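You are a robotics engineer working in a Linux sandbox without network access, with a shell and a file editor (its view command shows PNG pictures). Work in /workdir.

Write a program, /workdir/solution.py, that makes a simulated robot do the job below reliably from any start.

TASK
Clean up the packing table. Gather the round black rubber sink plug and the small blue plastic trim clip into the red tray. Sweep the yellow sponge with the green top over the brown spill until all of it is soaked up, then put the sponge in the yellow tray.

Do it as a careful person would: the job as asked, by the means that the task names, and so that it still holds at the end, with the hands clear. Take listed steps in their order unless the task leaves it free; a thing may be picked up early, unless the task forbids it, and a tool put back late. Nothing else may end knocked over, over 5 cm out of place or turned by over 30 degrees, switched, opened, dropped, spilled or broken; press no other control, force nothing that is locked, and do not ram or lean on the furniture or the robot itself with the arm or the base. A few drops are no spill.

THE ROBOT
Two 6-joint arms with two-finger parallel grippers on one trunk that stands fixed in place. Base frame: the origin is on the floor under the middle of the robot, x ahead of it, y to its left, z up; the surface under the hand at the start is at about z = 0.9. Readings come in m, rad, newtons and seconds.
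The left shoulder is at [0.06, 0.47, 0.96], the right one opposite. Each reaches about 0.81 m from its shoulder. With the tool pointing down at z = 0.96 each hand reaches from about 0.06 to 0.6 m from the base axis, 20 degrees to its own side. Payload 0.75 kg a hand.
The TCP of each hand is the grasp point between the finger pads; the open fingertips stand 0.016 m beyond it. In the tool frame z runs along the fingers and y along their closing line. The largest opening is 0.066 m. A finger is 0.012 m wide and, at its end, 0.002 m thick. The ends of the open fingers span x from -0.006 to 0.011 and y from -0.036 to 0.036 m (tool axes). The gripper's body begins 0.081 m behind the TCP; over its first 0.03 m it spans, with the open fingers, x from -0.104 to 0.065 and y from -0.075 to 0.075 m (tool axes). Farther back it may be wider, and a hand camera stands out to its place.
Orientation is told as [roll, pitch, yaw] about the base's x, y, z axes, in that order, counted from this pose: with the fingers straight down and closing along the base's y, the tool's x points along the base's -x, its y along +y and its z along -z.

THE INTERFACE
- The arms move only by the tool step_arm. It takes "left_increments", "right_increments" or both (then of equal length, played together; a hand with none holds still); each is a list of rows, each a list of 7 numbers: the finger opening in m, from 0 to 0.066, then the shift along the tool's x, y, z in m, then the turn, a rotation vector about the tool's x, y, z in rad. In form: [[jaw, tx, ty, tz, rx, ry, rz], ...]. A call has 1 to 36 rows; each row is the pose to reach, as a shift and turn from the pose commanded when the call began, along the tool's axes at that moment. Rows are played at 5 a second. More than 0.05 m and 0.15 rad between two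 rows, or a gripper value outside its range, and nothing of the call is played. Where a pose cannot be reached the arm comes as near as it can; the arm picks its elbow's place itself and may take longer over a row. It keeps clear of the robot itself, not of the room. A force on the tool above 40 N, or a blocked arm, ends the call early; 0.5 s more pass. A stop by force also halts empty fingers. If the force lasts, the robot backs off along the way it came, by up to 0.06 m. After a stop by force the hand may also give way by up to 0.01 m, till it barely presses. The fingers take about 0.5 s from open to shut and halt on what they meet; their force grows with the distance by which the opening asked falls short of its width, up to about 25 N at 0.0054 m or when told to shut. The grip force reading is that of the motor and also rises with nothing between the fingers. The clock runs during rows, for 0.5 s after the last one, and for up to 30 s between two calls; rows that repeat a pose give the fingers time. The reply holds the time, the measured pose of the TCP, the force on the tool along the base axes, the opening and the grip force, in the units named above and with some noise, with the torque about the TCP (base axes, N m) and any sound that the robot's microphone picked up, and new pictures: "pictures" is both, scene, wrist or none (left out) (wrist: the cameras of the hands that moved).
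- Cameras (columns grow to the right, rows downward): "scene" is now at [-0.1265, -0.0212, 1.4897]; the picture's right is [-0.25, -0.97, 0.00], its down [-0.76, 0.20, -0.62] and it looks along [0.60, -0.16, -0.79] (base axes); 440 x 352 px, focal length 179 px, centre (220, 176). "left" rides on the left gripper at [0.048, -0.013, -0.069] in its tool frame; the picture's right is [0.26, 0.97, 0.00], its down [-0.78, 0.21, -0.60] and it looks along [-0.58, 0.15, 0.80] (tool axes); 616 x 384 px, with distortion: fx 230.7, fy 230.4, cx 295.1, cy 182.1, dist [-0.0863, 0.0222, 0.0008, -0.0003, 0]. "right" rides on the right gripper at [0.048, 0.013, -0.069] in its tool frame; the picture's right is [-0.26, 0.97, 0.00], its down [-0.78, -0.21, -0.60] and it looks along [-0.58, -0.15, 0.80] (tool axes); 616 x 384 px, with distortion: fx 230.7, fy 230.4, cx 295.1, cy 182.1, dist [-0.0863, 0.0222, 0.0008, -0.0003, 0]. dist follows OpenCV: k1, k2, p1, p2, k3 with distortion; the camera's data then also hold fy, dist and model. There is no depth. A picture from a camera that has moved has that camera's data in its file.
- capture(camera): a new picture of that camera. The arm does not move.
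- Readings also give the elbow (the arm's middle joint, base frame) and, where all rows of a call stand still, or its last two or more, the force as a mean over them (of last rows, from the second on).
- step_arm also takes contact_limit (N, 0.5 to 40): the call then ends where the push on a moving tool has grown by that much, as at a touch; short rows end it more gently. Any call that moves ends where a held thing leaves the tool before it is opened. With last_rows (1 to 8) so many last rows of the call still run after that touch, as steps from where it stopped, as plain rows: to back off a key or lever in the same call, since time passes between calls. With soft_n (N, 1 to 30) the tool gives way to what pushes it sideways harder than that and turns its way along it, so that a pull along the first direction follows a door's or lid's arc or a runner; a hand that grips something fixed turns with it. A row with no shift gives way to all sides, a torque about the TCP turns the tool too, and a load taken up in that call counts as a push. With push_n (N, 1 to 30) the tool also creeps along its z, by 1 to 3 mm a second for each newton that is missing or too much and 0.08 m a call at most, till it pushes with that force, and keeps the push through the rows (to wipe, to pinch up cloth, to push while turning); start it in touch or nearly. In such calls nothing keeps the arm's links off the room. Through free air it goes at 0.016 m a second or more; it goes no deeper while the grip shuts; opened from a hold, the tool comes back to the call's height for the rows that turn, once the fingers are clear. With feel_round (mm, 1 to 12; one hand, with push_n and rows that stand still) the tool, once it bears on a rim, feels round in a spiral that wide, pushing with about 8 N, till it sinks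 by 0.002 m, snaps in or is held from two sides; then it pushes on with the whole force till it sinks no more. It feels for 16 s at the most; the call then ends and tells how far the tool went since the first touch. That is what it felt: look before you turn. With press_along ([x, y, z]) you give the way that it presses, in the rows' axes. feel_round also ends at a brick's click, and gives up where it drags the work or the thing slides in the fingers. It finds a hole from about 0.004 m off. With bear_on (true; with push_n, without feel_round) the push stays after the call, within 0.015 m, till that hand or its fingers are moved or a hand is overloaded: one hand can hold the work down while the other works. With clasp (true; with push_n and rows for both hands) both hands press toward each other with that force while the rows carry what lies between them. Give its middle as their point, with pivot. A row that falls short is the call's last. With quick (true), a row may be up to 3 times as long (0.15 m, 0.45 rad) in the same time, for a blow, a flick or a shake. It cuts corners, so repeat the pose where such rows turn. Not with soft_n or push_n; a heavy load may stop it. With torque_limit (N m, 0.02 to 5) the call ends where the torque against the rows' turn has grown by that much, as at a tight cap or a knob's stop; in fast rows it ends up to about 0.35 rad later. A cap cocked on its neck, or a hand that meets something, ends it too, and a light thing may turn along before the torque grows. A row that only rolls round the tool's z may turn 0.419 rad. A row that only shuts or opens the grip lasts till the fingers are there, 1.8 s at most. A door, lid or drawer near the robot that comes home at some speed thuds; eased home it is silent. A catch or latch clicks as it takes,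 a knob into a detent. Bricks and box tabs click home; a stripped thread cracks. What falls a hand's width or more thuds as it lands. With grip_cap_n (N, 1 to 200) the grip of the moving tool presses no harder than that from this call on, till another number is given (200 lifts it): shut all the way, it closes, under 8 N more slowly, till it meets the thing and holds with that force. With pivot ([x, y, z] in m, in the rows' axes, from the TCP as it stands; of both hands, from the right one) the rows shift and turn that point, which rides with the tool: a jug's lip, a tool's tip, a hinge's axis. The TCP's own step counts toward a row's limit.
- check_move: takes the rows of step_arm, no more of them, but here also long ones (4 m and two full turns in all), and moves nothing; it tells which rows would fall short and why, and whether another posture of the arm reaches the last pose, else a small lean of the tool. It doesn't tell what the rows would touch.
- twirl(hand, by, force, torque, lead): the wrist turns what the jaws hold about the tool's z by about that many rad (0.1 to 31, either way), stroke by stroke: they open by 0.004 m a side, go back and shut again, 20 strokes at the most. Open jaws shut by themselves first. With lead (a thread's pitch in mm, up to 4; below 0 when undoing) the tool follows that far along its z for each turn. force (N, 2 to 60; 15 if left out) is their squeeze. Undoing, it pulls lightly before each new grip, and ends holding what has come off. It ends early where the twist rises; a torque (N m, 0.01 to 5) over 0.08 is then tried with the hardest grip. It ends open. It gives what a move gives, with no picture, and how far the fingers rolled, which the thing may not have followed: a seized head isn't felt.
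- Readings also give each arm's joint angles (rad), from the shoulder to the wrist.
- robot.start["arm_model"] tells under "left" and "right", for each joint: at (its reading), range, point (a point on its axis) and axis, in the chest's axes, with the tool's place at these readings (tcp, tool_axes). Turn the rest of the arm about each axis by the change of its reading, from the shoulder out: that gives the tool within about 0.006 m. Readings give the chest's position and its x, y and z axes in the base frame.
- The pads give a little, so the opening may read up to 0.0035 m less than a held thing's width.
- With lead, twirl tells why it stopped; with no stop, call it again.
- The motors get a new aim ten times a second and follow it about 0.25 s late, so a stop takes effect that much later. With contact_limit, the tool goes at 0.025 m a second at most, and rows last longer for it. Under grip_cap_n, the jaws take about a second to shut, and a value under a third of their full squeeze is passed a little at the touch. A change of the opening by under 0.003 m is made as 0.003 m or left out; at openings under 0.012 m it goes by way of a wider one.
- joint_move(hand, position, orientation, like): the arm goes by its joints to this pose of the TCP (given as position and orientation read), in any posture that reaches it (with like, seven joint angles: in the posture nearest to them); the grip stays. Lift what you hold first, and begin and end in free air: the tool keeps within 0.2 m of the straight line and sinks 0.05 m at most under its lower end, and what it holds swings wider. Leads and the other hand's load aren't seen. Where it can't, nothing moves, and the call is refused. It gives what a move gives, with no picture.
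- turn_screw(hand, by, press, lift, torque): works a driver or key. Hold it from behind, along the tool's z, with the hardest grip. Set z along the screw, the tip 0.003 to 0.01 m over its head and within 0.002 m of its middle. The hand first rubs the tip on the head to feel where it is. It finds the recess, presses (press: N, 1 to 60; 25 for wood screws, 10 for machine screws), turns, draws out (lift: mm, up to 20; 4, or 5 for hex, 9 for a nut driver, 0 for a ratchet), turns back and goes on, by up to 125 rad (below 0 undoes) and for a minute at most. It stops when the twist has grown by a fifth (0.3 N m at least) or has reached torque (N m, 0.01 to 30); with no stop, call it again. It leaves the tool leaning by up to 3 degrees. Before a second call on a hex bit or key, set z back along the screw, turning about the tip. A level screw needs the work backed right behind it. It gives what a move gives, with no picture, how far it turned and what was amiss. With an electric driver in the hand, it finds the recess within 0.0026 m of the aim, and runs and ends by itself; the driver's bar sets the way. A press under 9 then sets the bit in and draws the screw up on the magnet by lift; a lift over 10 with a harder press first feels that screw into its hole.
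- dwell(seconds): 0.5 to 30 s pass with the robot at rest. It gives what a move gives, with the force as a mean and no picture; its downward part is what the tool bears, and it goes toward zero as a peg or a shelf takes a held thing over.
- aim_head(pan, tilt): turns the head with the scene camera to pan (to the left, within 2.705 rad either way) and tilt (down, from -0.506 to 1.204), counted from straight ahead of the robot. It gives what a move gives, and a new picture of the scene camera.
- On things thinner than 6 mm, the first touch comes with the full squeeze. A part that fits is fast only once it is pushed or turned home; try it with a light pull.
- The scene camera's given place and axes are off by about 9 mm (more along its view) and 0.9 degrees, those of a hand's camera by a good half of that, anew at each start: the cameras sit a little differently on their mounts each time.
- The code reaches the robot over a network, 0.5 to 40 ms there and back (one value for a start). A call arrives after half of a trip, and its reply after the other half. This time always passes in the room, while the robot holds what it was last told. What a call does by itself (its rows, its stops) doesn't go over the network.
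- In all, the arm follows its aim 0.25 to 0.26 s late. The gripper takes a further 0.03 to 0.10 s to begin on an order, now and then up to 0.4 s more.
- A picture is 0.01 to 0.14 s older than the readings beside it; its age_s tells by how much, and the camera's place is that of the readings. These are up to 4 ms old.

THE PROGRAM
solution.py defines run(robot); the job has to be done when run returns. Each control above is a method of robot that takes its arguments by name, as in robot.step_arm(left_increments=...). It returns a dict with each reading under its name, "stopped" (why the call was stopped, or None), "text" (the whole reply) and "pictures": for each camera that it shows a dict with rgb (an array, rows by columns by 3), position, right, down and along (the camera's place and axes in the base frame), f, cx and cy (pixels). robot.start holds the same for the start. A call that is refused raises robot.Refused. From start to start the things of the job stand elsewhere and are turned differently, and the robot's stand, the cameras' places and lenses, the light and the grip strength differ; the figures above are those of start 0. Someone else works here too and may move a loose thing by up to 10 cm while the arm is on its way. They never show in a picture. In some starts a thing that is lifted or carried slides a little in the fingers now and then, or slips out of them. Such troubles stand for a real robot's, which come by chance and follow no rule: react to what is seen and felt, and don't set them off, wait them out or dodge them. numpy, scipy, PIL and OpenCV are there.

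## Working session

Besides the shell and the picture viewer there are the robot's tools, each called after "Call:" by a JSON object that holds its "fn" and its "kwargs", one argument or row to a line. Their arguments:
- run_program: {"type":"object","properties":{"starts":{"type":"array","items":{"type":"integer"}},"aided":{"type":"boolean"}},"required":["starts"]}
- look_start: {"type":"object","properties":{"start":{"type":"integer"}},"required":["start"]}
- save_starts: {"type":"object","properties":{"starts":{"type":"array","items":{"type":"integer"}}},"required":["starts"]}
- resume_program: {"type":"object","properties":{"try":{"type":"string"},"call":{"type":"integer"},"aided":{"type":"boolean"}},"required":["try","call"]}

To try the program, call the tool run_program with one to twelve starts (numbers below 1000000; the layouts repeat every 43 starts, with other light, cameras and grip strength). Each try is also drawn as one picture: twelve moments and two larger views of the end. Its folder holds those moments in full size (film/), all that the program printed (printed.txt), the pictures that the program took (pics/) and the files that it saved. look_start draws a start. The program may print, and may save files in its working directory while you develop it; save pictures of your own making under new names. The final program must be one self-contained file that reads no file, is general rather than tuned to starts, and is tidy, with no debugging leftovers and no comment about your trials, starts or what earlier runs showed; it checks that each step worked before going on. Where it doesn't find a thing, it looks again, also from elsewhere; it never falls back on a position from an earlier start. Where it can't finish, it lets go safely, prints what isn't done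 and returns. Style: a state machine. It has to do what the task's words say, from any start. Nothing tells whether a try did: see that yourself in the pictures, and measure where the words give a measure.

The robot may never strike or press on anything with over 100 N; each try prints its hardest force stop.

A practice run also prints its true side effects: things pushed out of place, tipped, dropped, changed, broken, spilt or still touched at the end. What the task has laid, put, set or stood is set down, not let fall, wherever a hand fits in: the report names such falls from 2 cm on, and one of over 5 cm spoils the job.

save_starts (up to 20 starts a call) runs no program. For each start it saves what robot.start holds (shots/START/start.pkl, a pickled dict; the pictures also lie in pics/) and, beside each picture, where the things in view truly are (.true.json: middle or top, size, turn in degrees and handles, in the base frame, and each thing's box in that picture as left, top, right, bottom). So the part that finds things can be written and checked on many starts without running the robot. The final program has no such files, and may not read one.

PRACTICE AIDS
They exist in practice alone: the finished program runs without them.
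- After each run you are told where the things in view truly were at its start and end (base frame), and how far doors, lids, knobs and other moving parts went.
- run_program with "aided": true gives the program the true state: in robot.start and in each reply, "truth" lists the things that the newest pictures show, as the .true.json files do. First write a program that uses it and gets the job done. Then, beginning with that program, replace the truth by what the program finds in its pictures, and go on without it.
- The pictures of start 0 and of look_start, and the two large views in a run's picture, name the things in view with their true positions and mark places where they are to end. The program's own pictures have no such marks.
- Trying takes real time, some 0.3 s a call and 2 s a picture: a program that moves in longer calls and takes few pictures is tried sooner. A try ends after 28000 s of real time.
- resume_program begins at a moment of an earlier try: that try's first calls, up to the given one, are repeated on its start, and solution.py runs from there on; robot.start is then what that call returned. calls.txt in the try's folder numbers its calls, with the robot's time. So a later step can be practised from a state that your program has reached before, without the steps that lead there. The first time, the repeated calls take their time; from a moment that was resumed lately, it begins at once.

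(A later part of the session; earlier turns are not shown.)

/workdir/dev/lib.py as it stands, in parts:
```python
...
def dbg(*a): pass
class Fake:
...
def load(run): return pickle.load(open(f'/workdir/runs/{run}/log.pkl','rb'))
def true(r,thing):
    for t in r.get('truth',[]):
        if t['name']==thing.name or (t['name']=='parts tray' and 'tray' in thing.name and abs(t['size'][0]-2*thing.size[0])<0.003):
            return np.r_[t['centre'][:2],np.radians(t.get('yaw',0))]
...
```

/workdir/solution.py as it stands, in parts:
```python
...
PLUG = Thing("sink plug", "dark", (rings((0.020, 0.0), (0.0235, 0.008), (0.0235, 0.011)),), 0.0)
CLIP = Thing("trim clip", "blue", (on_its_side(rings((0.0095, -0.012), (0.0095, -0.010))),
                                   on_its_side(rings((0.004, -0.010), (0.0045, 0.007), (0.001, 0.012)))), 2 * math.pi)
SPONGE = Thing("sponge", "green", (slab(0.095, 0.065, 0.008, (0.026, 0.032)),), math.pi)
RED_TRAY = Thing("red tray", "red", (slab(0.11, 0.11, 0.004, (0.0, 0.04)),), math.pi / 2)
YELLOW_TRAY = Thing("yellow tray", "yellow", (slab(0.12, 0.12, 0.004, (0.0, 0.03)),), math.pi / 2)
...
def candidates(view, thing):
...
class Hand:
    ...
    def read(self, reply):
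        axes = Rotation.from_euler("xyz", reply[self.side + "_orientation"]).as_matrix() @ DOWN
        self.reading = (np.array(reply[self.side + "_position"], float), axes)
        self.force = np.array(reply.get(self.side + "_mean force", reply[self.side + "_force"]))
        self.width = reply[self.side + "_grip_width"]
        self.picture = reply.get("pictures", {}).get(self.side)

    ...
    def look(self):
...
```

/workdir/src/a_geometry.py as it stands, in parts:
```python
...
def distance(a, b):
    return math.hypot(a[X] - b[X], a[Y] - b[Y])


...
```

```bash
cd /workdir; cat src/b_seeing.py
```

```text
# ---------------------------------------------------------------- seeing

class View:
    """One picture, scaled so that the table is white, with its camera."""

    def __init__(self, picture):
        self.position = np.array(picture["position"], float)
        self.pivot = self.position
        self.axes = np.column_stack([picture["right"], picture["down"], picture["along"]])
        self.f = picture["f"]
        self.lens = np.array([[self.f, 0, picture["cx"]], [0, picture.get("fy", self.f), picture["cy"]], [0, 0, 1]])
        self.dist = np.array(picture.get("dist", np.zeros(5)), float)
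        rgb = np.asarray(picture["rgb"], np.float32)
        sample = rgb[::4, ::4].reshape(-1, 3)
        pale = sample[sample.min(1) >= 0.65 * sample.max(1)]
        white = np.median(pale[pale.max(1) >= np.percentile(pale.max(1), 70)], 0)
        self.image = cv2.GaussianBlur(rgb, (0, 0), 0.6) / np.maximum(white, 1)
        self.fingers = np.zeros(rgb.shape[:2], bool)

    def mask(self, colour):
        r, g, b = cv2.split(self.image)
        high = self.image.max(2)
        if colour == "red":
            found = (r - np.maximum(g, b) > 0.25 * r) & (r > 0.2) & (g - b < 0.3 * (r - b))
            found = cv2.morphologyEx(found.astype(np.uint8), cv2.MORPH_OPEN, np.ones((3, 3))) > 0
        elif colour == "green":
            found = (g - np.maximum(r, b) > 0.02 + 0.05 * g) & (g > 0.12)
        elif colour == "yellow":
            found = (np.minimum(r, g) - b > 0.3 * high) & (high > 0.35) & (g > 0.7 * r) & (g < 1.15 * r)
        elif colour == "blue":
            found = (b - r > 0.07 + 0.1 * b) & (b > 1.08 * g)
        else:
            found = (high < 0.55) & (high - self.image.min(2) < 0.13)
        return found & ~self.fingers

    def flat(self, pixels):
        """Pixels as points on the ideal picture plane at distance 1."""
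        pixels = np.asarray(pixels, float).reshape(-1, 1, 2)
        return cv2.undistortPointsIter(pixels, self.lens, self.dist, None, None, (3, 20, 1e-7))[:, 0]

    def rays(self, pixels):
        flat = self.flat(pixels)
        return np.c_[flat, np.ones(len(flat))] @ self.axes.T

    def on_table(self, pixels, height=0.0):
        rays = self.rays(pixels)
        reach = (TABLE + height - self.position[Z]) / np.minimum(rays[:, Z], -1e-3)
        return self.position[:2] + rays[:, :2] * reach[:, None]

    def project(self, points, error=(0.0, 0.0, 0.0)):
        """Points on the ideal picture plane, given the camera's error: tilt about x, tilt about y, height."""
        tilt = rot([error[X], error[Y], 0])
        position = self.pivot + tilt @ (self.position - self.pivot) + UP * error[Z]
        seen = (points - position) @ (tilt @ self.axes)
        return seen[:, :2] / np.maximum(seen[:, 2:], 1e-3)

    def silhouette(self, points, error=(0.0, 0.0, 0.0)):
        return hull(self.project(points, error))

    def sample(self, layer, flat, missing=0.0):
        """What a layer of the picture holds at points of the ideal picture plane."""
        rays = np.c_[np.clip(flat, -3, 3), np.ones(len(flat))]
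        pixels = cv2.projectPoints(rays, np.zeros(3), np.zeros(3), self.lens, self.dist)[0][:, 0]
        return map_coordinates(layer.astype(np.float32), pixels.T[::-1], order=1, cval=missing)

    def blobs(self, colour):
        contours, links = cv2.findContours(self.mask(colour).astype(np.uint8), cv2.RETR_CCOMP, cv2.CHAIN_APPROX_NONE)
        return [c[:, 0] for k, c in enumerate(contours) if links[0, k, 3] < 0 and len(c) >= 4]

    def edge(self, contour, convex):
        """A blob's outline to a fraction of a pixel, without the stretches where something hides it."""
        tangent = (np.roll(contour, -2, 0) - np.roll(contour, 2, 0)).astype(float)
        normal = np.c_[-tangent[:, 1], tangent[:, 0]] / (np.linalg.norm(tangent, axis=1)[:, None] + 1e-9)
        across = contour[:, None] + np.linspace(-3, 4, 15)[None, :, None] * normal[:, None]
        where = [across[..., 1], across[..., 0]]
        colour = np.stack([map_coordinates(c, where, order=1, mode="nearest") for c in cv2.split(self.image)], -1)
        inner, outer = colour[:, :2].mean(1), colour[:, -2:].mean(1)
        step = inner - outer
        share = np.einsum("ijk,ik->ij", colour - outer[:, None], step) / ((step ** 2).sum(1)[:, None] + 1e-9)
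        points = contour + normal * (np.clip(share, 0, 1).sum(1) * 0.5 - 3.25)[:, None]
        good = (outer.max(1) > 0.4) & (np.abs(step).max(1) > 0.15)
        good &= map_coordinates(self.fingers.astype(float), where, order=0, cval=1.0).max(1) == 0
        if convex:
            border = cv2.convexHull(contour)
            good &= np.array([cv2.pointPolygonTest(border, (float(u), float(v)), True) < 2 for u, v in contour])
        return points[good]


@dataclass
class Blob:
    place: np.ndarray
    match: float
    contour: np.ndarray


@dataclass
class Fit:
    place: np.ndarray
    error: np.ndarray
    misfit: float


def in_work_area(xy):
    return 0.15 < xy[X] < 0.80 and abs(xy[Y]) < 0.6


def candidates(view, thing):
    """The blobs of the thing's colour, best first by how well they match its outline at their distance."""
    middle = np.vstack(thing.parts)[:, Z].mean()
    found = []
    for contour in view.blobs(thing.colour):
        border = hull((contour[:, None] + [[-0.5, 0], [0.5, 0], [0, -0.5], [0, 0.5]]).reshape(-1, 2))
        xy = view.on_table(centroid(border), middle)[0]
        shape = view.flat(border)
        extent = np.ptp(shape, axis=0).max() / np.ptp(view.project(np.vstack(thing.placed([*xy, 0]))), axis=0).max()
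        if not (in_work_area(xy) and 0.25 < extent < 3):
            continue
        filled = (cv2.contourArea(contour) + len(contour) / 2) / cv2.contourArea(border.astype(np.float32))
        best = Blob(np.r_[xy, 0], 0.0, contour)
        for yaw in np.arange(0, max(thing.period, 0.1), math.pi / 18):
            model = view.silhouette(np.vstack(thing.placed([*xy, yaw])))
            match = min(1.0, filled / 0.7) * overlap(shape, model + centroid(shape) - centroid(model))
            if match > best.match:
                best = Blob(np.r_[xy, yaw], match, contour)
        found.append(best)
    return sorted(found, key=lambda blob: -blob.match)


def fit_outline(view, thing, points, start, doubt):
    """Fits the thing's place, and the camera's error within its doubt, to points of an outline."""
    def misfit(x):
        return view.f * np.min([outside(points, view.silhouette(part, x[3:])) for part in thing.placed(x)], 0)

    def cost(x):
        off = misfit(x)
        robust = np.sign(off) * np.sqrt(2 * np.log1p(off ** 2 / 2))
        return np.r_[robust * math.sqrt(min(1.0, 30 / len(points))) / 0.6, x[3:] / doubt, x[2] - start[2]]

    scale = [0.002, 0.002, 0.05, 0.01, 0.01, 0.002]
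    x = least_squares(cost, np.r_[start, 0, 0, 0], x_scale=scale, max_nfev=40).x
    return Fit(x[:3], x[3:], float(np.percentile(np.abs(misfit(x)), 65)))


def inner_points(view, thing, place, error=(0.0, 0.0, 0.0)):
    shapes = [view.silhouette(part, error) for part in thing.placed(place)]
    low, high = np.vstack(shapes).min(0), np.vstack(shapes).max(0)
    grid = low + (high - low) * np.mgrid[0:1:30j, 0:1:30j].reshape(2, -1).T
    return grid[np.min([outside(grid, shape) for shape in shapes], 0) <= 0]


def support(view, thing, fit):
    """The shares of a fitted thing's silhouette that show its colour, and that show something else."""
    points = inner_points(view, thing, fit.place, fit.error)
    if len(points) == 0:
        return 0.0, 1.0
    coloured = view.mask(thing.colour)
    other = ~coloured & ~view.fingers & (view.image.max(2) > 0.4)
    return view.sample(coloured, points).mean(), view.sample(other, points).mean()


def measure(view, thing, doubt, near=None, within=0.16):
    """The best fit of the thing in a picture, or None where nothing there bears it out."""
    blobs = [b for b in candidates(view, thing) if b.match > 0.12 and (near is None or distance(b.place, near) < within)]
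    for blob in blobs[:3]:
        points = view.edge(blob.contour, len(thing.parts) == 1)
        if len(points) < 12:
            continue
        turns = np.arange(0, max(thing.period, 0.1), min(thing.period, math.pi) / 3 or 1.0)
        starts = [blob.place + [0, 0, turn] for turn in turns] + ([] if near is None else [np.array(near)])
        fit = min((fit_outline(view, thing, view.flat(points), start, doubt) for start in starts), key=lambda f: f.misfit)
        shown, belied = support(view, thing, fit)
        dbg('    fit', thing.name, fit.place, 'err', np.degrees(fit.error[:2]).round(1), round(fit.error[2], 4), 'match %.2f misfit %.2f shown %.2f belied %.2f' % (blob.match, fit.misfit, shown, belied))
        if fit.misfit < 1.0 and shown > 0.35 and belied < 0.4 and (np.abs(fit.error) < 4 * np.array(doubt) + 0.01).all():
            return fit
    return None


def stains(view, centre, radius, level):
    """The patches of table round a centre that are browner than the rest, as table points, the widest first."""
    steps = np.arange(-radius, radius, STAIN_GRID)
    grid = np.stack(np.meshgrid(steps, steps, indexing="ij"), -1).reshape(-1, 2) + centre[:2]
    flat = view.project(np.c_[grid, np.full(len(grid), TABLE)])
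    r, g, b = cv2.split(view.image)
    strong = (view.image.min(2) < 0.45 * view.image.max(2)) | (view.image.max(2) < 0.55) | view.mask("red")
    hidden = cv2.dilate(strong.astype(np.uint8), np.ones((5, 5)))
    bare = view.sample(hidden, flat, missing=1.0) < 0.5
    if not bare.any():
        return []
    brown = view.sample((r - b) / np.maximum(r, 0.1), flat)
    found = bare & (brown > np.median(brown[bare]) + level) & (view.sample(g - b - 0.3 * (r - b), flat) > 0)
    found = found.reshape(len(steps), -1).astype(np.uint8)
    count, labels = cv2.connectedComponents(found)
    width = cv2.distanceTransform(np.pad(found, 1), cv2.DIST_L2, 3)[1:-1, 1:-1]
    patches = sorted(range(1, count), key=lambda k: -width[labels == k].max())
    return [grid[labels.ravel() == k] for k in patches if (labels == k).sum() >= 4]


def find_spill(view, centre, radius):
    """The spill as table points, or None."""
    for patch in stains(view, centre, radius, 0.1)[:3]:
        if len(patch) * STAIN_GRID ** 2 > 0.0005 and np.ptp(patch, axis=0).max() < 0.16:
            return patch
    return None


def bare_share(view, thing, place):
    """The share of a thing's silhouette at a place that looks like bare table."""
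    pale = (view.image.min(2) > 0.75 * view.image.max(2)) & (view.image.max(2) > 0.6)
    return view.sample(pale, inner_points(view, thing, place)).mean()
```

```bash
cd /workdir; cat src/c_arm.py; cat src/d_planning.py
```

```text
# ---------------------------------------------------------------- one arm

class Setback(Exception):
    """A step did not work out."""


class Hand:
    """One arm with its camera. Poses are corrected by what the pictures tell of the readings' errors."""

    def __init__(self, robot, side):
        self.robot, self.side, self.jaw = robot, side, OPEN
        model = robot.start["arm_model"][side]
        joints = np.array(model["point"]) + robot.start["chest position"]
        self.shoulder = joints[1]
        self.upper_arm = np.linalg.norm(joints[3] - joints[1])
        self.forearm = np.linalg.norm(joints[5] - joints[3])
        self.length = np.linalg.norm(np.array(model["tcp"]) - model["point"][5])
        self.twist, self.rise = np.eye(3), 0.0
        self.mount, self.calibrations, self.backdrop = np.zeros(3), 0, 0.0
        self.load = None
        self.read(robot.start)
        self.sent = self.reading

    def read(self, reply):
        axes = Rotation.from_euler("xyz", reply[self.side + "_orientation"]).as_matrix() @ DOWN
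        self.reading = (np.array(reply[self.side + "_position"], float), axes)
        self.force = np.array(reply.get(self.side + "_mean force", reply[self.side + "_force"]))
        self.width = reply[self.side + "_grip_width"]
        self.squeeze = reply[self.side + "_finger_force"]
        self.picture = (reply.get("pictures") or {}).get(self.side)

    def bearing(self, xy):
        return math.atan2(xy[Y] - self.shoulder[Y], xy[X] - self.shoulder[X])

    def to_pose(self, position, axes):
        roll, pitch, yaw = Rotation.from_matrix(self.twist @ axes @ DOWN).as_euler("xyz")
        bearing = self.bearing(position)
        return np.r_[position + UP * self.rise, bearing + wrap(yaw - bearing), -pitch, roll]

    def from_pose(self, pose):
        return pose[..., :3] - UP * self.rise, self.twist.T @ tool_axes(pose)

    @property
    def pose(self):
        return self.to_pose(*self.reading)

    @property
    def aim(self):
        return self.to_pose(*self.sent)

    def reaches(self, poses, spare=0.012):
        """For each pose, whether the arm is long enough and the wrist bends and rolls far enough."""
        position, axes = self.from_pose(poses)
        wrist = position - self.length * axes[..., 2] - self.shoulder
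        span = np.linalg.norm(wrist, axis=1)
        bearing = np.arctan2(wrist[:, Y], wrist[:, X])
        elbow = (span ** 2 + self.forearm ** 2 - self.upper_arm ** 2) / (2 * span * self.forearm)
        slope = np.arcsin(wrist[:, Z] / span) - np.arccos(np.clip(elbow, -1, 1))
        forearm = np.c_[np.cos(bearing) * np.cos(slope), np.sin(bearing) * np.cos(slope), np.sin(slope)]
        return ((0.2 < span) & (span < self.upper_arm + self.forearm - spare)
                & ((forearm * axes[..., 2]).sum(1) > math.cos(2.15)) & (np.abs(poses[:, YAW] - bearing) < 2.7))

    def within_reach(self, pose):
        """The pose with the fingers tilted away from the shoulder by as little as makes it reachable."""
        aside = self.bearing(pose) - pose[YAW]
        poses = pose + np.outer(np.arange(0, 1.1, 0.01), [0, 0, 0, 0, math.cos(aside), math.sin(aside)])
        return poses[np.argmax(self.reaches(poses))]

    def above(self, xy, back, yaw=None):
        """A pose from which the camera has xy in full view, with the fingertips so far from it."""
        yaw = self.bearing(xy) if yaw is None else yaw
        aside = self.bearing(xy) - yaw
        poses = np.array([pointing(xy, 0, yaw, tilt * math.cos(aside), tilt * math.sin(aside), back)
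                          for tilt in np.arange(0, 1.0, 0.02)])
        reached = self.reaches(poses)
        if not reached.any():
            raise Setback("it lies out of reach")
        return poses[np.argmax(reached)]

    def holding(self):
        if self.load is SPONGE:
            return self.squeeze > 1.5
        return self.load is not None and self.width > 0.003

    def move(self, *waypoints, jaw=None, stride=0.03, rest=1, look=False):
        """Goes straight from waypoint to waypoint. Raises a Setback when blocked or when the load is lost."""
        self.jaw = self.jaw if jaw is None else float(np.clip(jaw, 0, OPEN))
        path = [self.aim]
        for goal in waypoints:
            change = goal - path[-1]
            count = math.ceil(max(np.linalg.norm(change[:3]) / stride, np.abs(change[3:]).sum() / 0.13, 1))
            path += list(np.linspace(path[-1], goal, count + 1)[1:])
        path = path[1:] + [path[-1]] * rest
        for first in range(0, len(path), 36):
            origin, axes = self.sent
            part = [self.from_pose(pose) for pose in path[first:first + 36]]
            rows = [[self.jaw, *(axes.T @ (p - origin)), *Rotation.from_matrix(axes.T @ a).as_rotvec()] for p, a in part]
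            pictures = "wrist" if look and first + 36 >= len(path) else "none"
            reply = self.robot.step_arm(**{self.side + "_increments": np.array(rows).tolist()}, pictures=pictures)
            self.read(reply)
            cut_short = reply["stopped"] or "out of reach" in reply["text"]
            self.sent = self.reading if cut_short else part[-1]
            if self.load and not self.holding():
                raise Setback(f"the {self.load.name} slipped out of the fingers")
            if cut_short and waypoints:
                raise Setback(f"the {self.side} arm was stopped on its way")

    def nudge(self, goal, **options):
        """Moves by what the readings lack of the goal, which makes up for the soft joints."""
        self.move(self.aim + goal - self.pose, **options)

    def travel(self, goal, height=0.12, **options):
        """Goes to a pose with the TCP at least so high over the table on the way."""
        start, end = (shifted(pose, up=max(0.0, TABLE + height - pose[Z])) for pose in (self.aim, goal))
        count = 2 + int(distance(start, end) / 0.06 + abs(end[YAW] - start[YAW]) / 0.5)
        route = [self.within_reach(pose) for pose in np.linspace(start, end, count)]
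        self.move(*route, self.within_reach(goal), **options)

    def rise_by(self, height, **options):
        self.move(self.within_reach(shifted(self.aim, up=height)), **options)

    def lower(self, goal, beyond=0.008):
        """Comes down to a pose, or a little beyond, till the hand meets something. Gives the height left over."""
        for _ in range(20):
            before = self.pose[Z]
            left = before - goal[Z]
            if left < 0.001 - beyond:
                break
            step = float(np.clip(left - 0.004, 0.004, 0.01))
            if left > 0.008:
                self.nudge(shifted(goal, up=left - step), rest=2)
            else:
                self.move(shifted(self.aim, up=-step), rest=2)
            if before - self.pose[Z] < 0.6 * step and self.force[Z] > 9:
                self.move(shifted(self.aim, up=min((self.force[Z] - 7) / 2300, 0.008)))
                break
        dbg('    lowered, off', self.pose - goal)
        return self.pose[Z] - goal[Z]

    def look(self):
        if self.picture is None:
            self.move(look=True)
        view = View(self.picture)
        position, axes = self.reading
        if self.width > OPEN - 0.001:
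            if self.calibrations < 4:
                self.backdrop = np.maximum(self.backdrop, view.image.min(2))
                self.calibrate(view)
            view.fingers = cv2.dilate((self.backdrop < 0.55).astype(np.uint8), np.ones((3, 3))) > 0
        view.pivot = position + UP * self.rise
        view.position = view.pivot + self.twist @ (view.position - position + axes @ self.mount)
        view.axes = self.twist @ view.axes
        return view

    def calibrate(self, view):
        """Finds where the camera sits on the hand from the corners of the two open fingertips."""
        position, axes = self.reading
        dark = cv2.resize(self.backdrop, None, fx=4, fy=4) < 0.55
        corners = []
        for inward, left in ((1, 95), (-1, 295)):
            window = dark[4 * 60:4 * 220, 4 * left:4 * (left + 200)].astype(np.uint8)
            count, labels, stats, _ = cv2.connectedComponentsWithStats(window)
            if count < 2:
                return
            v, u = np.nonzero(labels == 1 + np.argmax(stats[1:, cv2.CC_STAT_AREA]))
            sideways = 1.0 if (inward == 1) == (self.side == "left") else 0.2
            k = np.argmax(inward * sideways * u - v)
            corners.append([(u[k] - 1.5) / 4 + left, (v[k] - 1.5) / 4 + 60])
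        rays = view.rays(corners) @ axes
        pair = np.column_stack([-rays[0], rays[1]])
        depths = np.linalg.lstsq(pair, [0, OPEN, 0], rcond=None)[0]
        mount = np.array([0.006, 0.0, TIP]) - depths @ rays / 2 - axes.T @ (view.position - position)
        if np.linalg.norm(pair @ depths - [0, OPEN, 0]) < 0.0015 and np.linalg.norm(mount) < 0.028:
            self.mount = mount
            self.calibrations += 1
        dbg('    calibrate', self.side, self.calibrations, mount, np.linalg.norm(pair @ depths - [0, OPEN, 0]).round(4))

    def see(self, thing, doubt, near=None):
        """The thing's place in the hand's picture, or None. What the fit tells of the hand's errors is kept."""
        fit = measure(self.look(), thing, doubt, near)
        if fit is None:
            return None
        self.twist = rot([fit.error[X], fit.error[Y], 0]) @ self.twist
        self.rise += fit.error[Z]
        return fit.place


# ---------------------------------------------------------------- choosing poses

def hand_outline(opening):
    """Points on the fingers and on the gripper's body, in the tool's axes."""
    fingers = [[x, side * (opening / 2 + thick), TIP - s] for s in np.arange(0, 0.085, 0.005) for side in (1, -1)
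               for x in (-0.006 - 0.28 * s, 0, 0.006 + 0.3 * s) for thick in (0, min(0.002 + 0.55 * s, 0.04))]
    body = itertools.product(np.linspace(-0.104, 0.065, 7), np.linspace(-0.075, 0.075, 7), [-0.081])
    camera = itertools.product((0.047, 0.073), (-0.028, 0, 0.028), [-0.065])
    return np.array(fingers), np.array([*body, *camera])


def carried(poses, points):
    return poses[:, None, :3] + np.einsum("nij,pj->npi", tool_axes(poses), points)


def clearance(poses, opening, obstacles, tray=None):
    """For each pose, the room round the hand. The fingers are to go inside `tray`, one of the obstacles."""
    fingers, body = (carried(poses, points) for points in hand_outline(opening))
    gaps = [body[..., Z].min(1) - TABLE]
    for thing, place in obstacles.items():
        gaps += [thing.gap(fingers, place, thing is tray).min(1), thing.gap(body, place).min(1)]
    return np.min(gaps, 0)


def choose(usable, room, cost):
    """The index of the usable option with the most room, up to what is ample, at the least cost."""
    if not usable.any():
        raise Setback("it lies out of reach")
    best = int(np.argmax(np.where(usable, np.minimum(room, 0.012) - cost, -np.inf)))
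    dbg('    choose: room %.4f cost %.4f' % (room[best], cost[best]))
    return best


def plan_pick(hand, part, place, opening, obstacles):
    """The pose for pinching a small part, with the fingertips on the table."""
    bearing = hand.bearing(place)
    if part is PLUG:
        yaws = [(bearing + turn, 0.002 * abs(turn)) for turn in np.linspace(-1.75, 1.75, 15)]
    else:
        yaws = [(bearing + wrap(place[2] + quarter * math.pi / 2 + skew - bearing), 0.012 * abs(skew) + 0.01 * (quarter % 2))
                for quarter in range(4) for skew in (-0.4, -0.2, 0, 0.2, 0.4)]
        yaws = [(yaw, cost + 0.001 * abs(yaw - bearing)) for yaw, cost in yaws]
    poses, costs = [], []
    for (yaw, cost), lean, short in itertools.product(yaws, np.arange(-0.2, 0.9, 0.025), (0, 0.006)):
        ahead = 0.008 * math.tan(lean) - 0.006 * math.sin(lean) * abs(math.tan(lean)) - short
        poses.append(pointing(place[:2] + ahead * heading(yaw), 0.006 * abs(math.sin(lean)), yaw, lean))
        costs.append(cost + 0.01 * abs(lean) + short)
    poses = np.array(poses)
    usable = hand.reaches(poses + [0, 0, 0.012, 0, 0, 0])
    return poses[choose(usable, clearance(poses, opening, obstacles), np.array(costs))]


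def plan_set_down(hand, part, grip, opening, tray, obstacles, neighbour):
    """The pose for setting a part on the red tray's floor, to one side, clear of the part that is there."""
    bearing = hand.bearing(tray)
    steps = np.linspace(-0.032, 0.032, 9)
    spots = tray[:2] + np.array(list(itertools.product(steps, steps))) @ rot(UP * tray[2])[:2, :2].T
    yaws = bearing + wrap(tray[2] - bearing, math.pi / 8) + np.arange(-4, 5) * math.pi / 8
    leans = np.arange(0, 0.9, 0.08)
    options = np.array([[*spot, yaw, lean] for spot, yaw, lean in itertools.product(spots, yaws, leans)])
    xy, yaw, lean = options[:, :2], options[:, 2], options[:, 3]
    radius = part.size[:2].max()
    height = WALL + np.maximum(0.006 * np.sin(lean), radius * np.abs(np.sin(lean - grip[LEAN])))
    poses = np.array([pointing(*option) for option in zip(xy, height, yaw, lean)])
    usable = hand.reaches(poses + [0, 0, 0.02, 0, 0, 0])
    room = np.full(len(poses), -1.0)
    room[usable] = clearance(poses[usable], opening, {**obstacles, RED_TRAY: tray}, RED_TRAY)
    room = np.minimum(room, RED_TRAY.size[X] - WALL - radius - np.abs(in_frame(xy, tray)).max(1))
    cost = 0.004 * np.abs(lean - grip[LEAN]) + 0.0005 * np.abs(yaw - bearing)
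    if neighbour is None:
        cost -= 0.35 * np.linalg.norm(xy - tray[:2], axis=1)
    else:
        cost -= 0.35 * np.minimum(np.linalg.norm(xy - neighbour[:2], axis=1), 0.045)
    return poses[choose(usable, room, cost + np.maximum(0.004 - room, 0))]


def beside_sponge(hand, place, yaw, lean, along, height=GRIP_HEIGHT, left=0.0):
    """The pose with the fingers on either side of the sponge, so far along it from its middle."""
    yaw += wrap(place[2] - yaw, math.pi)
    return shifted(pointing(place, height, yaw, lean), ahead=along, left=left)


def plan_slide(hand, place, wanted_lean, obstacles):
    """The yaw and lean with which to slide the open fingers over an end of the sponge, and the room they have."""
    bearing = hand.bearing(place)
    options = [(bearing + wrap(place[2] + turn - bearing), lean) for turn in (0, math.pi) for lean in np.arange(0, 0.51, 0.05)]
    stations = (-0.075, -0.05, -0.025, 0.0)
    poses = np.array([beside_sponge(hand, place, *option, along) for option in options for along in stations])
    usable = hand.reaches(poses + [0, 0, 0.01, 0, 0, 0]).reshape(len(options), -1).all(1)
    room = clearance(poses, OPEN, obstacles).reshape(len(options), -1).min(1)
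    cost = np.array([0.02 * abs(lean - wanted_lean) + 0.002 * abs(yaw - bearing) for yaw, lean in options])
    best = choose(usable, room, cost)
    return *options[best], room[best]


def plan_wipe(hand, spill, grip, ahead, obstacles, nearness):
    """Strokes side by side that take the sponge over every point of the spill, each as its two end poses."""
    centre, plans, covers = spill.mean(0), [], []
    half = np.array([SPONGE.size[X] - 0.004, SPONGE_SQUEEZE / 2 + 0.002])
    rim = slab(2 * half[X], 2 * half[Y], 0.008, [0.0])[:, :2]
    rim = np.vstack([rim, (rim * [1, 0]), (rim * [0, 1])])
    for yaw in hand.bearing(centre) + np.linspace(-1.6, 1.6, 17):
        points = in_frame(spill, np.r_[centre, yaw])
        low, high = points.min(0), points.max(0)
        reach = max((high[Y] - low[Y]) / 2 - 0.005, 0.015)
        alongs = np.arange(min(low[X], high[X] - 0.06), high[X] - 0.005, 0.003)
        strokes, cover = [], np.full(len(points), -1.0)
        for left in (low[Y] + high[Y]) / 2 + np.linspace(-reach, reach, 5):
            poses = np.array([shifted(np.r_[centre, grip[Z], yaw, grip[LEAN], grip[ROLL]], ahead=along - ahead, left=left)
                              for along in alongs])
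            free = hand.reaches(poses) & (clearance(poses, SPONGE_SQUEEZE, obstacles) > 0.004 - nearness)
            turn = rot(UP * yaw)[:2, :2]
            edges = poses[:, None, :2] + (rim + [ahead, 0]) @ turn.T
            edges = np.concatenate([edges, np.full((*edges.shape[:2], 1), TABLE)], -1)
            for thing, place in obstacles.items():
                free &= thing.gap(edges, place).min(1) > 0.008 - nearness
            if free.any():
                first = int(np.argmax(free))
                last = first + int(np.argmin(np.r_[free[first:], False])) - 1
                strokes.append((poses[first], poses[last]))
                inside = np.c_[points[:, X] - alongs[first] + half[X], alongs[last] + half[X] - points[:, X],
                               half[Y] - np.abs(points[:, Y] - left)]
                cover = np.maximum(cover, inside.min(1))
        plans.append(strokes)
        covers.append(min(cover.min(), 0.015) + 0.001 * len(strokes))
    best = choose(np.array([len(strokes) > 0 for strokes in plans]), np.zeros(len(plans)),
                  0.001 * np.abs(np.linspace(-1.6, 1.6, 17)) - covers)
    return plans[best]


def plan_stow(hand, grip, ahead, tray):
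    """The pose that lays the held sponge as flat and as far from the yellow tray's walls as the arm allows."""
    bearing = hand.bearing(tray)
    rim = slab(2 * SPONGE.size[X], 2 * SPONGE.size[Y], 0.008, [0.0])
    yaws = bearing + wrap(tray[2] - bearing, math.pi / 24) + np.arange(-10, 11) * math.pi / 24
    poses, rooms, costs = [], [], []
    for yaw, tilt, short in itertools.product(yaws, np.arange(-0.3, 0.6, 0.025), (0, 0.003, 0.006)):
        middle = tray[:2] - short * heading(bearing)
        edge = in_frame(middle + rim[:, :2] @ rot(UP * yaw)[:2, :2].T, tray)
        lift = WALL + (SPONGE.size[X] - ahead * np.sign(tilt)) * abs(math.sin(tilt))
        poses.append(pointing(middle - ahead * heading(yaw), GRIP_HEIGHT + lift, yaw, grip[LEAN] + tilt))
        rooms.append(YELLOW_TRAY.size[X] - WALL - np.abs(edge).max())
        costs.append(0.025 * abs(tilt) + 0.0005 * abs(yaw - bearing))
    poses = np.array(poses)
    room = np.minimum(rooms, clearance(poses, OPEN, {YELLOW_TRAY: tray}, YELLOW_TRAY))
    return poses[choose(hand.reaches(poses + [0, 0, 0.02, 0, 0, 0]), room, np.array(costs))]
```

```bash
cd /workdir; cat dev/proxy.py; cat dev/lib.py; cat mont.py
```

```text
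import pickle as _pk
np.set_printoptions(precision=4,suppress=True,linewidth=220)
_trace=[]
def dbg(*a): _trace.append(' '.join(str(x) for x in a))
class Proxy:
    def __init__(s,robot): s._r=robot; s.start=robot.start; s.Refused=robot.Refused; s.log=[('start',{},dict(robot.start))]
    def __getattr__(s,n):
        f=getattr(s._r,n)
        def g(**k):
            r=f(**k); s.log.append((n,k,dict(r)))
            side='left' if 'left_increments' in k else 'right' if 'right_increments' in k else None
            if side:
                ex={a:b for a,b in k.items() if 'incr' not in a}
                short=[r[a] for a in r if 'out of reach' in a or 'sound' in a or 'hear' in a]
                dbg(f"  #{len(s.log)-1} {side[0]} t={r['t']:.1f} n={len(k[side+'_increments'])} p={r[side+'_position']} o={r[side+'_orientation']} F={r.get(side+'_mean force',r[side+'_force'])} w={r[side+'_grip_width']} ff={r[side+'_finger_force']} {'pic' if ex.pop('pictures',0) else ''} {ex or ''} {r['stopped'] or ''} {short or ''}")
            else: dbg(f"  #{len(s.log)-1} {n} {k}")
            return r
        return g
    def dump(s):
        _pk.dump(s.log,open('log.pkl','wb')); open('trace.txt','w').write('\n'.join(_trace)+'\n')
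_main=run
def run(robot):
    p=Proxy(robot)
    try: _main(p)
    finally: p.dump()
import sys,pickle,glob; sys.path.insert(0,'/workdir')
for f in sorted(glob.glob('/workdir/src/[a-z]_*.py')): exec(compile(open(f).read(),f,'exec'))
from mont import montage
np.set_printoptions(precision=4,suppress=True,linewidth=200)
def dbg(*a): pass
class Fake:
    def __init__(s,log): s.start=log[0][2]
def load(run): return pickle.load(open(f'/workdir/runs/{run}/log.pkl','rb'))
def true(r,thing):
    for t in r.get('truth',[]):
        if t['name']==thing.name or (t['name']=='parts tray' and 'tray' in thing.name and abs(t['size'][0]-2*thing.size[0])<0.003):
            return np.r_[t['centre'][:2],np.radians(t.get('yaw',0))]
S=(0,1,2,4,5,6,7,8,9,10,11,12)
def overlay(pic,v,th,f,half=110,z=2):
    b=min(candidates(v,th)[:3],key=lambda b:distance(b.place,f.place)); u,w=b.contour.mean(0).astype(int)
    im=np.ascontiguousarray(np.pad(pic['rgb'],((half,half),(half,half),(0,0)))[w:w+2*half,u:u+2*half,::-1]); im=cv2.resize(im,None,fx=z,fy=z,interpolation=cv2.INTER_CUBIC)
    for part in th.placed(f.place):
        sil=v.silhouette(part,f.error); px=cv2.projectPoints(np.c_[sil,np.ones(len(sil))],np.zeros(3),np.zeros(3),v.lens,v.dist)[0][:,0]
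        cv2.polylines(im,[np.round(((px-[u-half,w-half])+0.5)*z-0.5).astype(np.int32)],True,(0,0,255),1)
    for e in v.edge(b.contour,len(th.parts)==1): cv2.circle(im,tuple(np.round((e-[u-half,w-half]+0.5)*z-0.5).astype(int)),0,(255,0,0))
    return im
import sys, cv2, numpy as np
def montage(ims, cols, out, scale=1, labels=None):
    h=max(i.shape[0] for i in ims); w=max(i.shape[1] for i in ims)
    rows=(len(ims)+cols-1)//cols
    M=np.zeros((rows*h,cols*w,3),np.uint8)
    for k,i in enumerate(ims):
        i=i.copy()
        if labels: cv2.putText(i,str(labels[k]),(3,14),cv2.FONT_HERSHEY_SIMPLEX,0.5,(255,0,255),1)
        M[k//cols*h:k//cols*h+i.shape[0],k%cols*w:k%cols*w+i.shape[1]]=i
    if scale!=1: M=cv2.resize(M,None,fx=scale,fy=scale,interpolation=cv2.INTER_CUBIC if scale>1 else cv2.INTER_AREA)
    cv2.imwrite(out,M)
if __name__=='__main__':
    out=sys.argv[1]; cols=int(sys.argv[2]); sc=float(sys.argv[3])
    montage([cv2.imread(f) for f in sys.argv[4:]],cols,out,sc,[f[-28:] for f in sys.argv[4:]])
```

```bash
cd /workdir; cat dev/exp6.py; cat dev/explib.py; ls runs; ls runs/010_start0; cat runs/010_start0/trace.txt | head -60
```

```text
def within(h,pose):
    pose=np.array(pose,float); off=h.bearing(pose)-pose[YAW]
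    for t in np.arange(0,0.9,0.03):
        q=pose+t*np.array([0,0,0,0,math.cos(off),math.sin(off)])
        if h.reaches(q): return q
    return pose
def hov(h,xy,dist):
    b=h.bearing(xy)
    for lean in np.arange(0,0.9,0.03):
        q=np.array([xy[0],xy[1],TABLE,b,lean,0]); q[:3]-=tool_axes(q)[:,2]*dist
        if h.reaches(q): break
    return q
def run(robot):
    L,R=Hand(robot,'left'),Hand(robot,'right')
    L.move(within(L,[0.22,0.47,1.12,-0.5,0,0]),look=True)
    R.move(within(R,[0.22,-0.47,1.14,0.5,0,0]),look=True)
    r=robot.aim_head(pan=0.0,tilt=0.8)
    T={}
    for t in robot.start['truth']+r['truth']:
        n=t['name']
        if n=='parts tray': n='red' if t['size'][2]>0.035 else 'yellow'
        T[n]=np.array(t['centre'])
    L.move(within(L,[0.30,0.28,1.11,0,0,0]),look=True)
    L.move(within(L,[0.30,0.12,1.10,0,0,0]),look=True)
    L.move(hov(L,T['red'],0.19),look=True)
    for n in ('sink plug','trim clip'):
        if n in T:
            L.move(hov(L,T[n],0.14),look=True)
            L.move(hov(L,T[n],0.085),look=True)
            L.move(hov(L,T[n],0.14))
    L.move(within(L,[0.33,0.27,1.10,-1.0,0,0]),look=True)
    R.move(within(R,[0.30,-0.25,1.11,0.3,0,0]),look=True)
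    R.move(hov(R,T['yellow'],0.19),look=True)
    R.move(hov(R,[0.38,-0.06],0.16),look=True)
    R.move(hov(R,T['sponge'],0.16),look=True)


def truth(r,name):
    return [t for t in r['truth'] if t['name']==name][0]
def see(h,thing,doubt,prev=None):
    v=h.look(); c=candidates(v,thing)[0]
    starts=[c.place+[0,0,k*thing.period/3] for k in range(3)]+([prev] if prev is not None else [])
    place,err,res=min((refine(v,thing,Sighting(s,0,c.contour),np.array(doubt)) for s in starts),key=lambda f:f[2])
    assert res<1
    h.correct(err)
    print('fit',place,'err',np.degrees(err[:2]),round(err[2],4),'res',round(res,2),'tilt',np.degrees(cv2.Rodrigues(h.tilt)[0].ravel()),'rise',round(h.rise,4))
    return place
def over(h,place,tipz,lean,along=0.0,side=0.0):
    b=h.bearing(place); yaw=b+wrap(place[2]-b,math.pi)
    pose=np.r_[place[:2]+along*heading(yaw)+side*heading(yaw+math.pi/2),TABLE+tipz,yaw,lean,0]
    pose[:3]-=tool_axes(pose)[:,2]*0.016
    return pose
def tr(robot,name='sponge'):
    for n,k,r in robot.log[::-1]:
        if r.get('pictures'):
            t=[t for t in r['truth'] if t['name']==name]
            if t: print('   TRUE',{a:b for a,b in t[0].items() if a in('centre','size','turn','turn_deg','tilt','top')})
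            return
def spill(v):
    r,g,b=cv2.split(v.image)
    m=(r>0.85)&(r-b>0.13)&(r-g>0.2*(r-b))&(r-g<0.6*(r-b))&(b>0.45)
    m=cv2.morphologyEx(m.astype(np.uint8),cv2.MORPH_OPEN,np.ones((3,3)))
    n,lab,st,ce=cv2.connectedComponentsWithStats(m)
    out=[]
    for k in range(1,n):
        vv,uu=np.nonzero(lab==k); xy=v.on_table(np.c_[uu,vv])
        c=xy.mean(0)
        if 0.28<c[0]<0.55 and abs(c[1])<0.15: out.append((len(uu),c,np.ptp(xy,axis=0)))
    return sorted(out,key=lambda o:-o[0])
def grab(robot,R,lean=0.2,side=0.001):
    s=np.array(truth(robot.start,'sponge')['centre'])
    R.look()
    R.move(np.r_[s[:2]+[-0.03,0.02],1.10,0.4,0,0],look=True,jaw=OPEN); R.look()
    R.move(np.r_[s[:2]+[-0.02,0],1.05,0.7,0,0],look=True); R.look()
    print('cal',R.calibrate(),R.mount)
    p=see(R,SPONGE,[0.05,0.05,0.005])
    R.move(over(R,p,0.08,lean,-0.03),look=True,rest=2); p=see(R,SPONGE,[0.02,0.02,0.003],p)
    sp=spill(R.look()); print(sp)
    R.move(over(R,p,0.05,lean,-0.075,side),over(R,p,0.018,lean,-0.075,side))
    for along in (-0.07,-0.065):
        g=over(R,p,0.012,lean,along,side); R.move(R.aim+g-R.pose)
    p=see(R,SPONGE,[0.02,0.02,0.003],p)
    for along in (-0.06,-0.054,-0.048,-0.04,-0.03,-0.015,0.002):
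        g=over(R,p,0.012,lean,along,side); R.move(R.aim+g-R.pose)
    return p,sp
002_start1
003_start1
004_start1
005_start3
006_start3
007_start3
008_start3
009_start3
010_start0
010_start1
010_start10
010_start11
010_start12
010_start2
010_start4
010_start5
010_start6
010_start7
010_start8
010_start9
calls.txt
film
film.png
log.pkl
pics
printed.txt
solution.pycat: runs/010_start0/trace.txt: No such file or directory
```

View /workdir/start0/pics/000_scene.png

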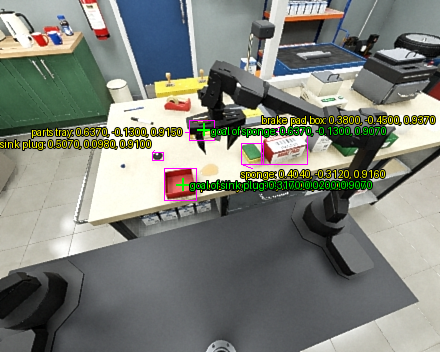

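```bash
cd /workdir; cat dev/d9.py; echo ------; cat dev/d8.py; echo -----; cat dev/d7.py; cat shots/0/pics/000_scene.true.json | head -c 3000
```

```text
exec(open('/workdir/dev/lib.py').read())
import json,time
for s in range(20):
    st=pickle.load(open(f'shots/{s}/start.pkl','rb'))
    class R: start=st
    L,Rr=Hand(R,'left'),Hand(R,'right')
    tr={'truth':[]}
    for f in glob.glob(f'shots/{s}/pics/*.true.json'):
        j=json.load(open(f)); tr['truth']+=j if isinstance(j,list) else j.get('things',[])
    if s==0: print(tr['truth'][:1])
    v=View(st['pictures']['scene']); sg=candidates(v,SPONGE)[0]
    sp=true(tr,SPONGE); sp[2]=sg.place[2]
    ob={t:true(tr,t) for t in (CARTON,RED_TRAY,YELLOW_TRAY) if true(tr,t) is not None}
    t0=time.time()
    y,l,room=plan_slide(Rr,sp,0.3,ob)
    out=f'{s} sponge m{sg.match:.2f} yaw {y:.2f} lean {l:.2f} room {room:.4f}'
    if YELLOW_TRAY in ob:
        g=plan_stow(Rr,np.r_[0,0,0,0,l,0],0.005,ob[YELLOW_TRAY]); out+=f' stow {g[3:5]} d={distance(ob[YELLOW_TRAY],Rr.shoulder):.3f}'
    pl=true(tr,PLUG)
    if pl is not None:
        g=plan_pick(L,PLUG,pl,OPEN,ob); t1=time.time(); d=plan_set_down(L,PLUG,g,0.052,ob[RED_TRAY],{},None)
        out+=f' plug {g[3:5]} down {in_frame(pointing(d,0,d[3],d[4],0,-2*TIP),ob[RED_TRAY])} {wrap(d[3]-ob[RED_TRAY][2],math.pi/2):.2f} {d[4]:.2f} room {clearance(d[None],0.052,{RED_TRAY:ob[RED_TRAY]},RED_TRAY)} {time.time()-t1:.1f}s'
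    print(out)
------
exec(open('/workdir/dev/lib.py').read())
ims=[]
for s in S:
    log=load(f'010_start{s}'); r=log[3][2]; v=View(r['pictures']['scene'])
    sp=find_spill(v,np.array([0.45,-0.03]),0.25)
    red=candidates(v,RED_TRAY)[0]; sg=candidates(v,SPONGE)[0]; off=true(r,SPONGE)[:2]-sg.place[:2]
    c=[b for b in candidates(v,CARTON_END) if distance(b.place,red.place)>0.1][:2]
    t=true(r,CARTON); face=t[:2]-0.08*heading(t[2])
    h=Hand(Fake(log),'right'); h.look()
    for i in (2,14,15,16): h.read(log[i][2]); v2=h.look()
    sp2=find_spill(v2,sp.mean(0),0.12)
    print(s,'spill',sp.mean(0),np.ptp(sp,axis=0),len(sp),'| wrist',(sp2.mean(0),np.ptp(sp2,axis=0),len(sp2)) if sp2 is not None else None,'| carton',[round(b.match,2) for b in c],c[0].place[:2]+off-face,round(np.degrees(wrap(c[0].place[2]-t[2],math.pi))))
-----
exec(open('/workdir/dev/lib.py').read())
log=load('008_start3'); h=Hand(Fake(log),'right'); h.look()
pics=[i for i,(n,k,r) in enumerate(log) if i>0 and 'right' in (r.get('pictures') or {})]
for i in pics[:3]: h.read(log[i][2]); h.look()
h.calibrate(); ims=[]
for i in pics[1:9]:
    h.read(log[i][2]); v=h.look(); v.note=None
    f=measure(v,SPONGE,[0.04,0.04,0.005]); print(i,f,v.note)
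    if f and i in (pics[2],pics[3],pics[4]): ims.append(overlay(h.picture,v,SPONGE,f,115,2))
montage(ims,3,'tmp/a.png',1)
{"time_s": 0.0, "things": [{"name": "parts tray", "centre": [0.317, 0.02, 0.92], "size": [0.11, 0.11, 0.04], "yaw": 177.0, "tilt": 0, "foot_top_z": [0.9, 0.94], "box": [164, 168, 196, 200]}, {"name": "sink plug", "centre": [0.507, 0.098, 0.91], "size": [0.047, 0.047, 0.021], "yaw": 132.0, "tilt": 0, "foot_top_z": [0.9, 0.921], "box": [152, 152, 163, 160]}, {"name": "sponge", "centre": [0.404, -0.312, 0.916], "corners": [[0.357, -0.287, 0.929], [0.362, -0.346, 0.903], [0.451, -0.337, 0.903], [0.446, -0.278, 0.917]], "top_z": 0.932, "box": [241, 143, 263, 164]}, {"name": "parts tray", "centre": [0.637, -0.13, 0.915], "size": [0.12, 0.12, 0.03], "yaw": -99.0, "tilt": 0, "foot_top_z": [0.9, 0.93], "box": [189, 120, 214, 140]}, {"name": "brake pad box", "centre": [0.38, -0.45, 0.937], "size": [0.16, 0.09, 0.075], "yaw": -86.0, "tilt": 0, "foot_top_z": [0.9, 0.975], "box": [261, 131, 307, 164]}]}
```

```bash
cd /workdir; cat > build.py <<'EOF'
import sys,glob,re
src=''.join(open(f).read() for f in sorted(glob.glob('/workdir/src/[a-z]_*.py')))
if 'final' in sys.argv:
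    src=''.join(l for l in src.splitlines(True) if not l.strip().startswith('dbg('))
else:
    for f in sys.argv[1:]: src+=open(f).read()
    src+=open('/workdir/dev/proxy.py').read()
compile(src,'solution.py','exec')
open('/workdir/solution.py','w').write(src); print(len(src.splitlines()),'lines')
EOF
cat > dev/d10.py <<'EOF'
exec(open('/workdir/dev/lib.py').read())
for s in S:
    log=load(f'010_start{s}'); h=Hand(Fake(log),'left'); h.look(); h.read(log[1][2]); h.look()
    tr={t:next((true(l[2],t) for l in log if true(l[2],t) is not None),None) for t in (PLUG,CLIP,SPONGE,RED_TRAY,YELLOW_TRAY)}
    out=f'{s} '+' '.join(f'{t.name[:4]}{tr[t][:2].round(2)}' for t in tr if tr[t] is not None)
    for i in (4,5):
        h.read(log[i][2]); v=h.look()
        for t in (CLIP,PLUG):
            out+=f'\n    {i} {t.name[:4]} '+' '.join(f'{b.match:.2f}@{distance(b.place,tr[t]) if tr[t] is not None else 9:.2f}' for b in candidates(v,t)[:3])
    print(out.replace('\n    ',' | '))
EOF
python3 dev/d10.py
```

```text
0 sink[0.51 0.1 ] trim[0.49 0.24] spon[ 0.4  -0.31] red [0.32 0.02] yell[ 0.64 -0.13] | 4 trim 0.72@0.01 | 4 sink 0.44@0.31 0.37@0.51 0.19@0.37 | 5 trim 0.78@0.00 | 5 sink 0.89@0.01 0.58@0.39 0.33@0.42
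1 sink[0.5  0.25] trim[0.46 0.32] spon[ 0.42 -0.24] red [0.54 0.08] yell[ 0.62 -0.15] | 4 trim 0.73@0.02 | 4 sink 0.96@0.02 0.80@0.40 0.40@0.30 | 5 trim  | 5 sink 0.85@0.03 0.82@0.26 0.37@0.26
2 sink[0.47 0.15] trim[0.45 0.23] spon[ 0.36 -0.29] red [0.44 0.02] yell[ 0.6  -0.16] | 4 trim 0.52@0.02 0.23@0.23 | 4 sink 0.32@0.44 0.27@0.29 0.16@0.38 | 5 trim 0.61@0.02 | 5 sink 0.97@0.01 0.56@0.23 0.30@0.35
4 sink[0.58 0.19] trim[0.37 0.08] spon[ 0.35 -0.27] red [ 0.54 -0.01] yell[ 0.62 -0.21] | 4 trim 0.94@0.04 | 4 sink 0.75@0.04 0.48@0.32 0.43@0.49 | 5 trim 0.84@0.02 0.67@0.53 0.61@0.60 | 5 sink 0.77@0.05 0.56@0.18 0.47@0.21
5 sink[0.46 0.3 ] trim[0.38 0.17] spon[ 0.3  -0.18] red [0.43 0.07] yell[ 0.5 -0.2] | 4 trim  | 4 sink 0.91@0.01 0.37@0.26 0.35@0.33 | 5 trim 0.58@0.01 | 5 sink 0.63@0.02 0.55@0.19 0.50@0.34
6 sink[0.58 0.26] trim[0.38 0.26] spon[ 0.39 -0.16] red [0.35 0.16] yell[ 0.6  -0.08] | 4 trim 0.80@0.00 | 4 sink 0.86@0.00 0.37@0.26 0.35@0.45 | 5 trim 0.62@0.01 | 5 sink 0.84@0.01 0.49@0.29 0.31@0.40
7 sink[0.53 0.17] trim[0.38 0.2 ] spon[ 0.35 -0.26] red [0.47 0.06] yell[ 0.6  -0.16] | 4 trim 0.95@0.01 | 4 sink 0.33@0.45 0.26@0.34 0.14@0.30 | 5 trim 0.91@0.02 | 5 sink 0.94@0.01 0.50@0.29 0.34@0.36
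8 sink[0.66 0.18] trim[0.5  0.21] spon[ 0.41 -0.25] red [0.48 0.08] yell[ 0.6 -0.1] | 4 trim 0.90@0.01 | 4 sink 0.95@0.02 0.14@0.40 0.07@0.34 | 5 trim 0.92@0.02 | 5 sink 0.92@0.04 0.77@0.38 0.31@0.45
9 sink[0.62 0.26] trim[0.4  0.13] spon[ 0.5  -0.24] red [0.51 0.05] yell[ 0.64 -0.19] | 4 trim 0.81@0.00 | 4 sink 0.86@0.01 0.44@0.32 0.14@0.40 | 5 trim 0.45@0.01 | 5 sink 0.84@0.02 0.51@0.40 0.23@0.23
10 sink[0.63 0.24] trim[0.37 0.32] spon[ 0.41 -0.2 ] red [0.45 0.22] yell[ 0.57 -0.14] | 4 trim 0.72@0.01 | 4 sink 0.76@0.35 0.73@0.04 0.54@0.37 | 5 trim 0.65@0.02 | 5 sink 0.70@0.04 0.51@0.22 0.35@0.17
11 sink[0.66 0.21] trim[0.48 0.2 ] spon[ 0.4  -0.21] red [0.45 0.1 ] yell[ 0.55 -0.17] | 4 trim 0.72@0.01 | 4 sink 0.92@0.03 0.37@0.40 0.13@0.37 | 5 trim 0.74@0.03 | 5 sink 0.88@0.07 0.12@0.40 0.12@0.46
12 sink[0.57 0.04] trim[0.32 0.25] spon[ 0.37 -0.28] red [0.39 0.04] yell[ 0.6  -0.11] | 4 trim 0.81@0.01 | 4 sink 0.37@0.58 0.16@0.38 0.12@0.43 | 5 trim 0.84@0.02 | 5 sink 0.91@0.01 0.33@0.35 0.31@0.50
```

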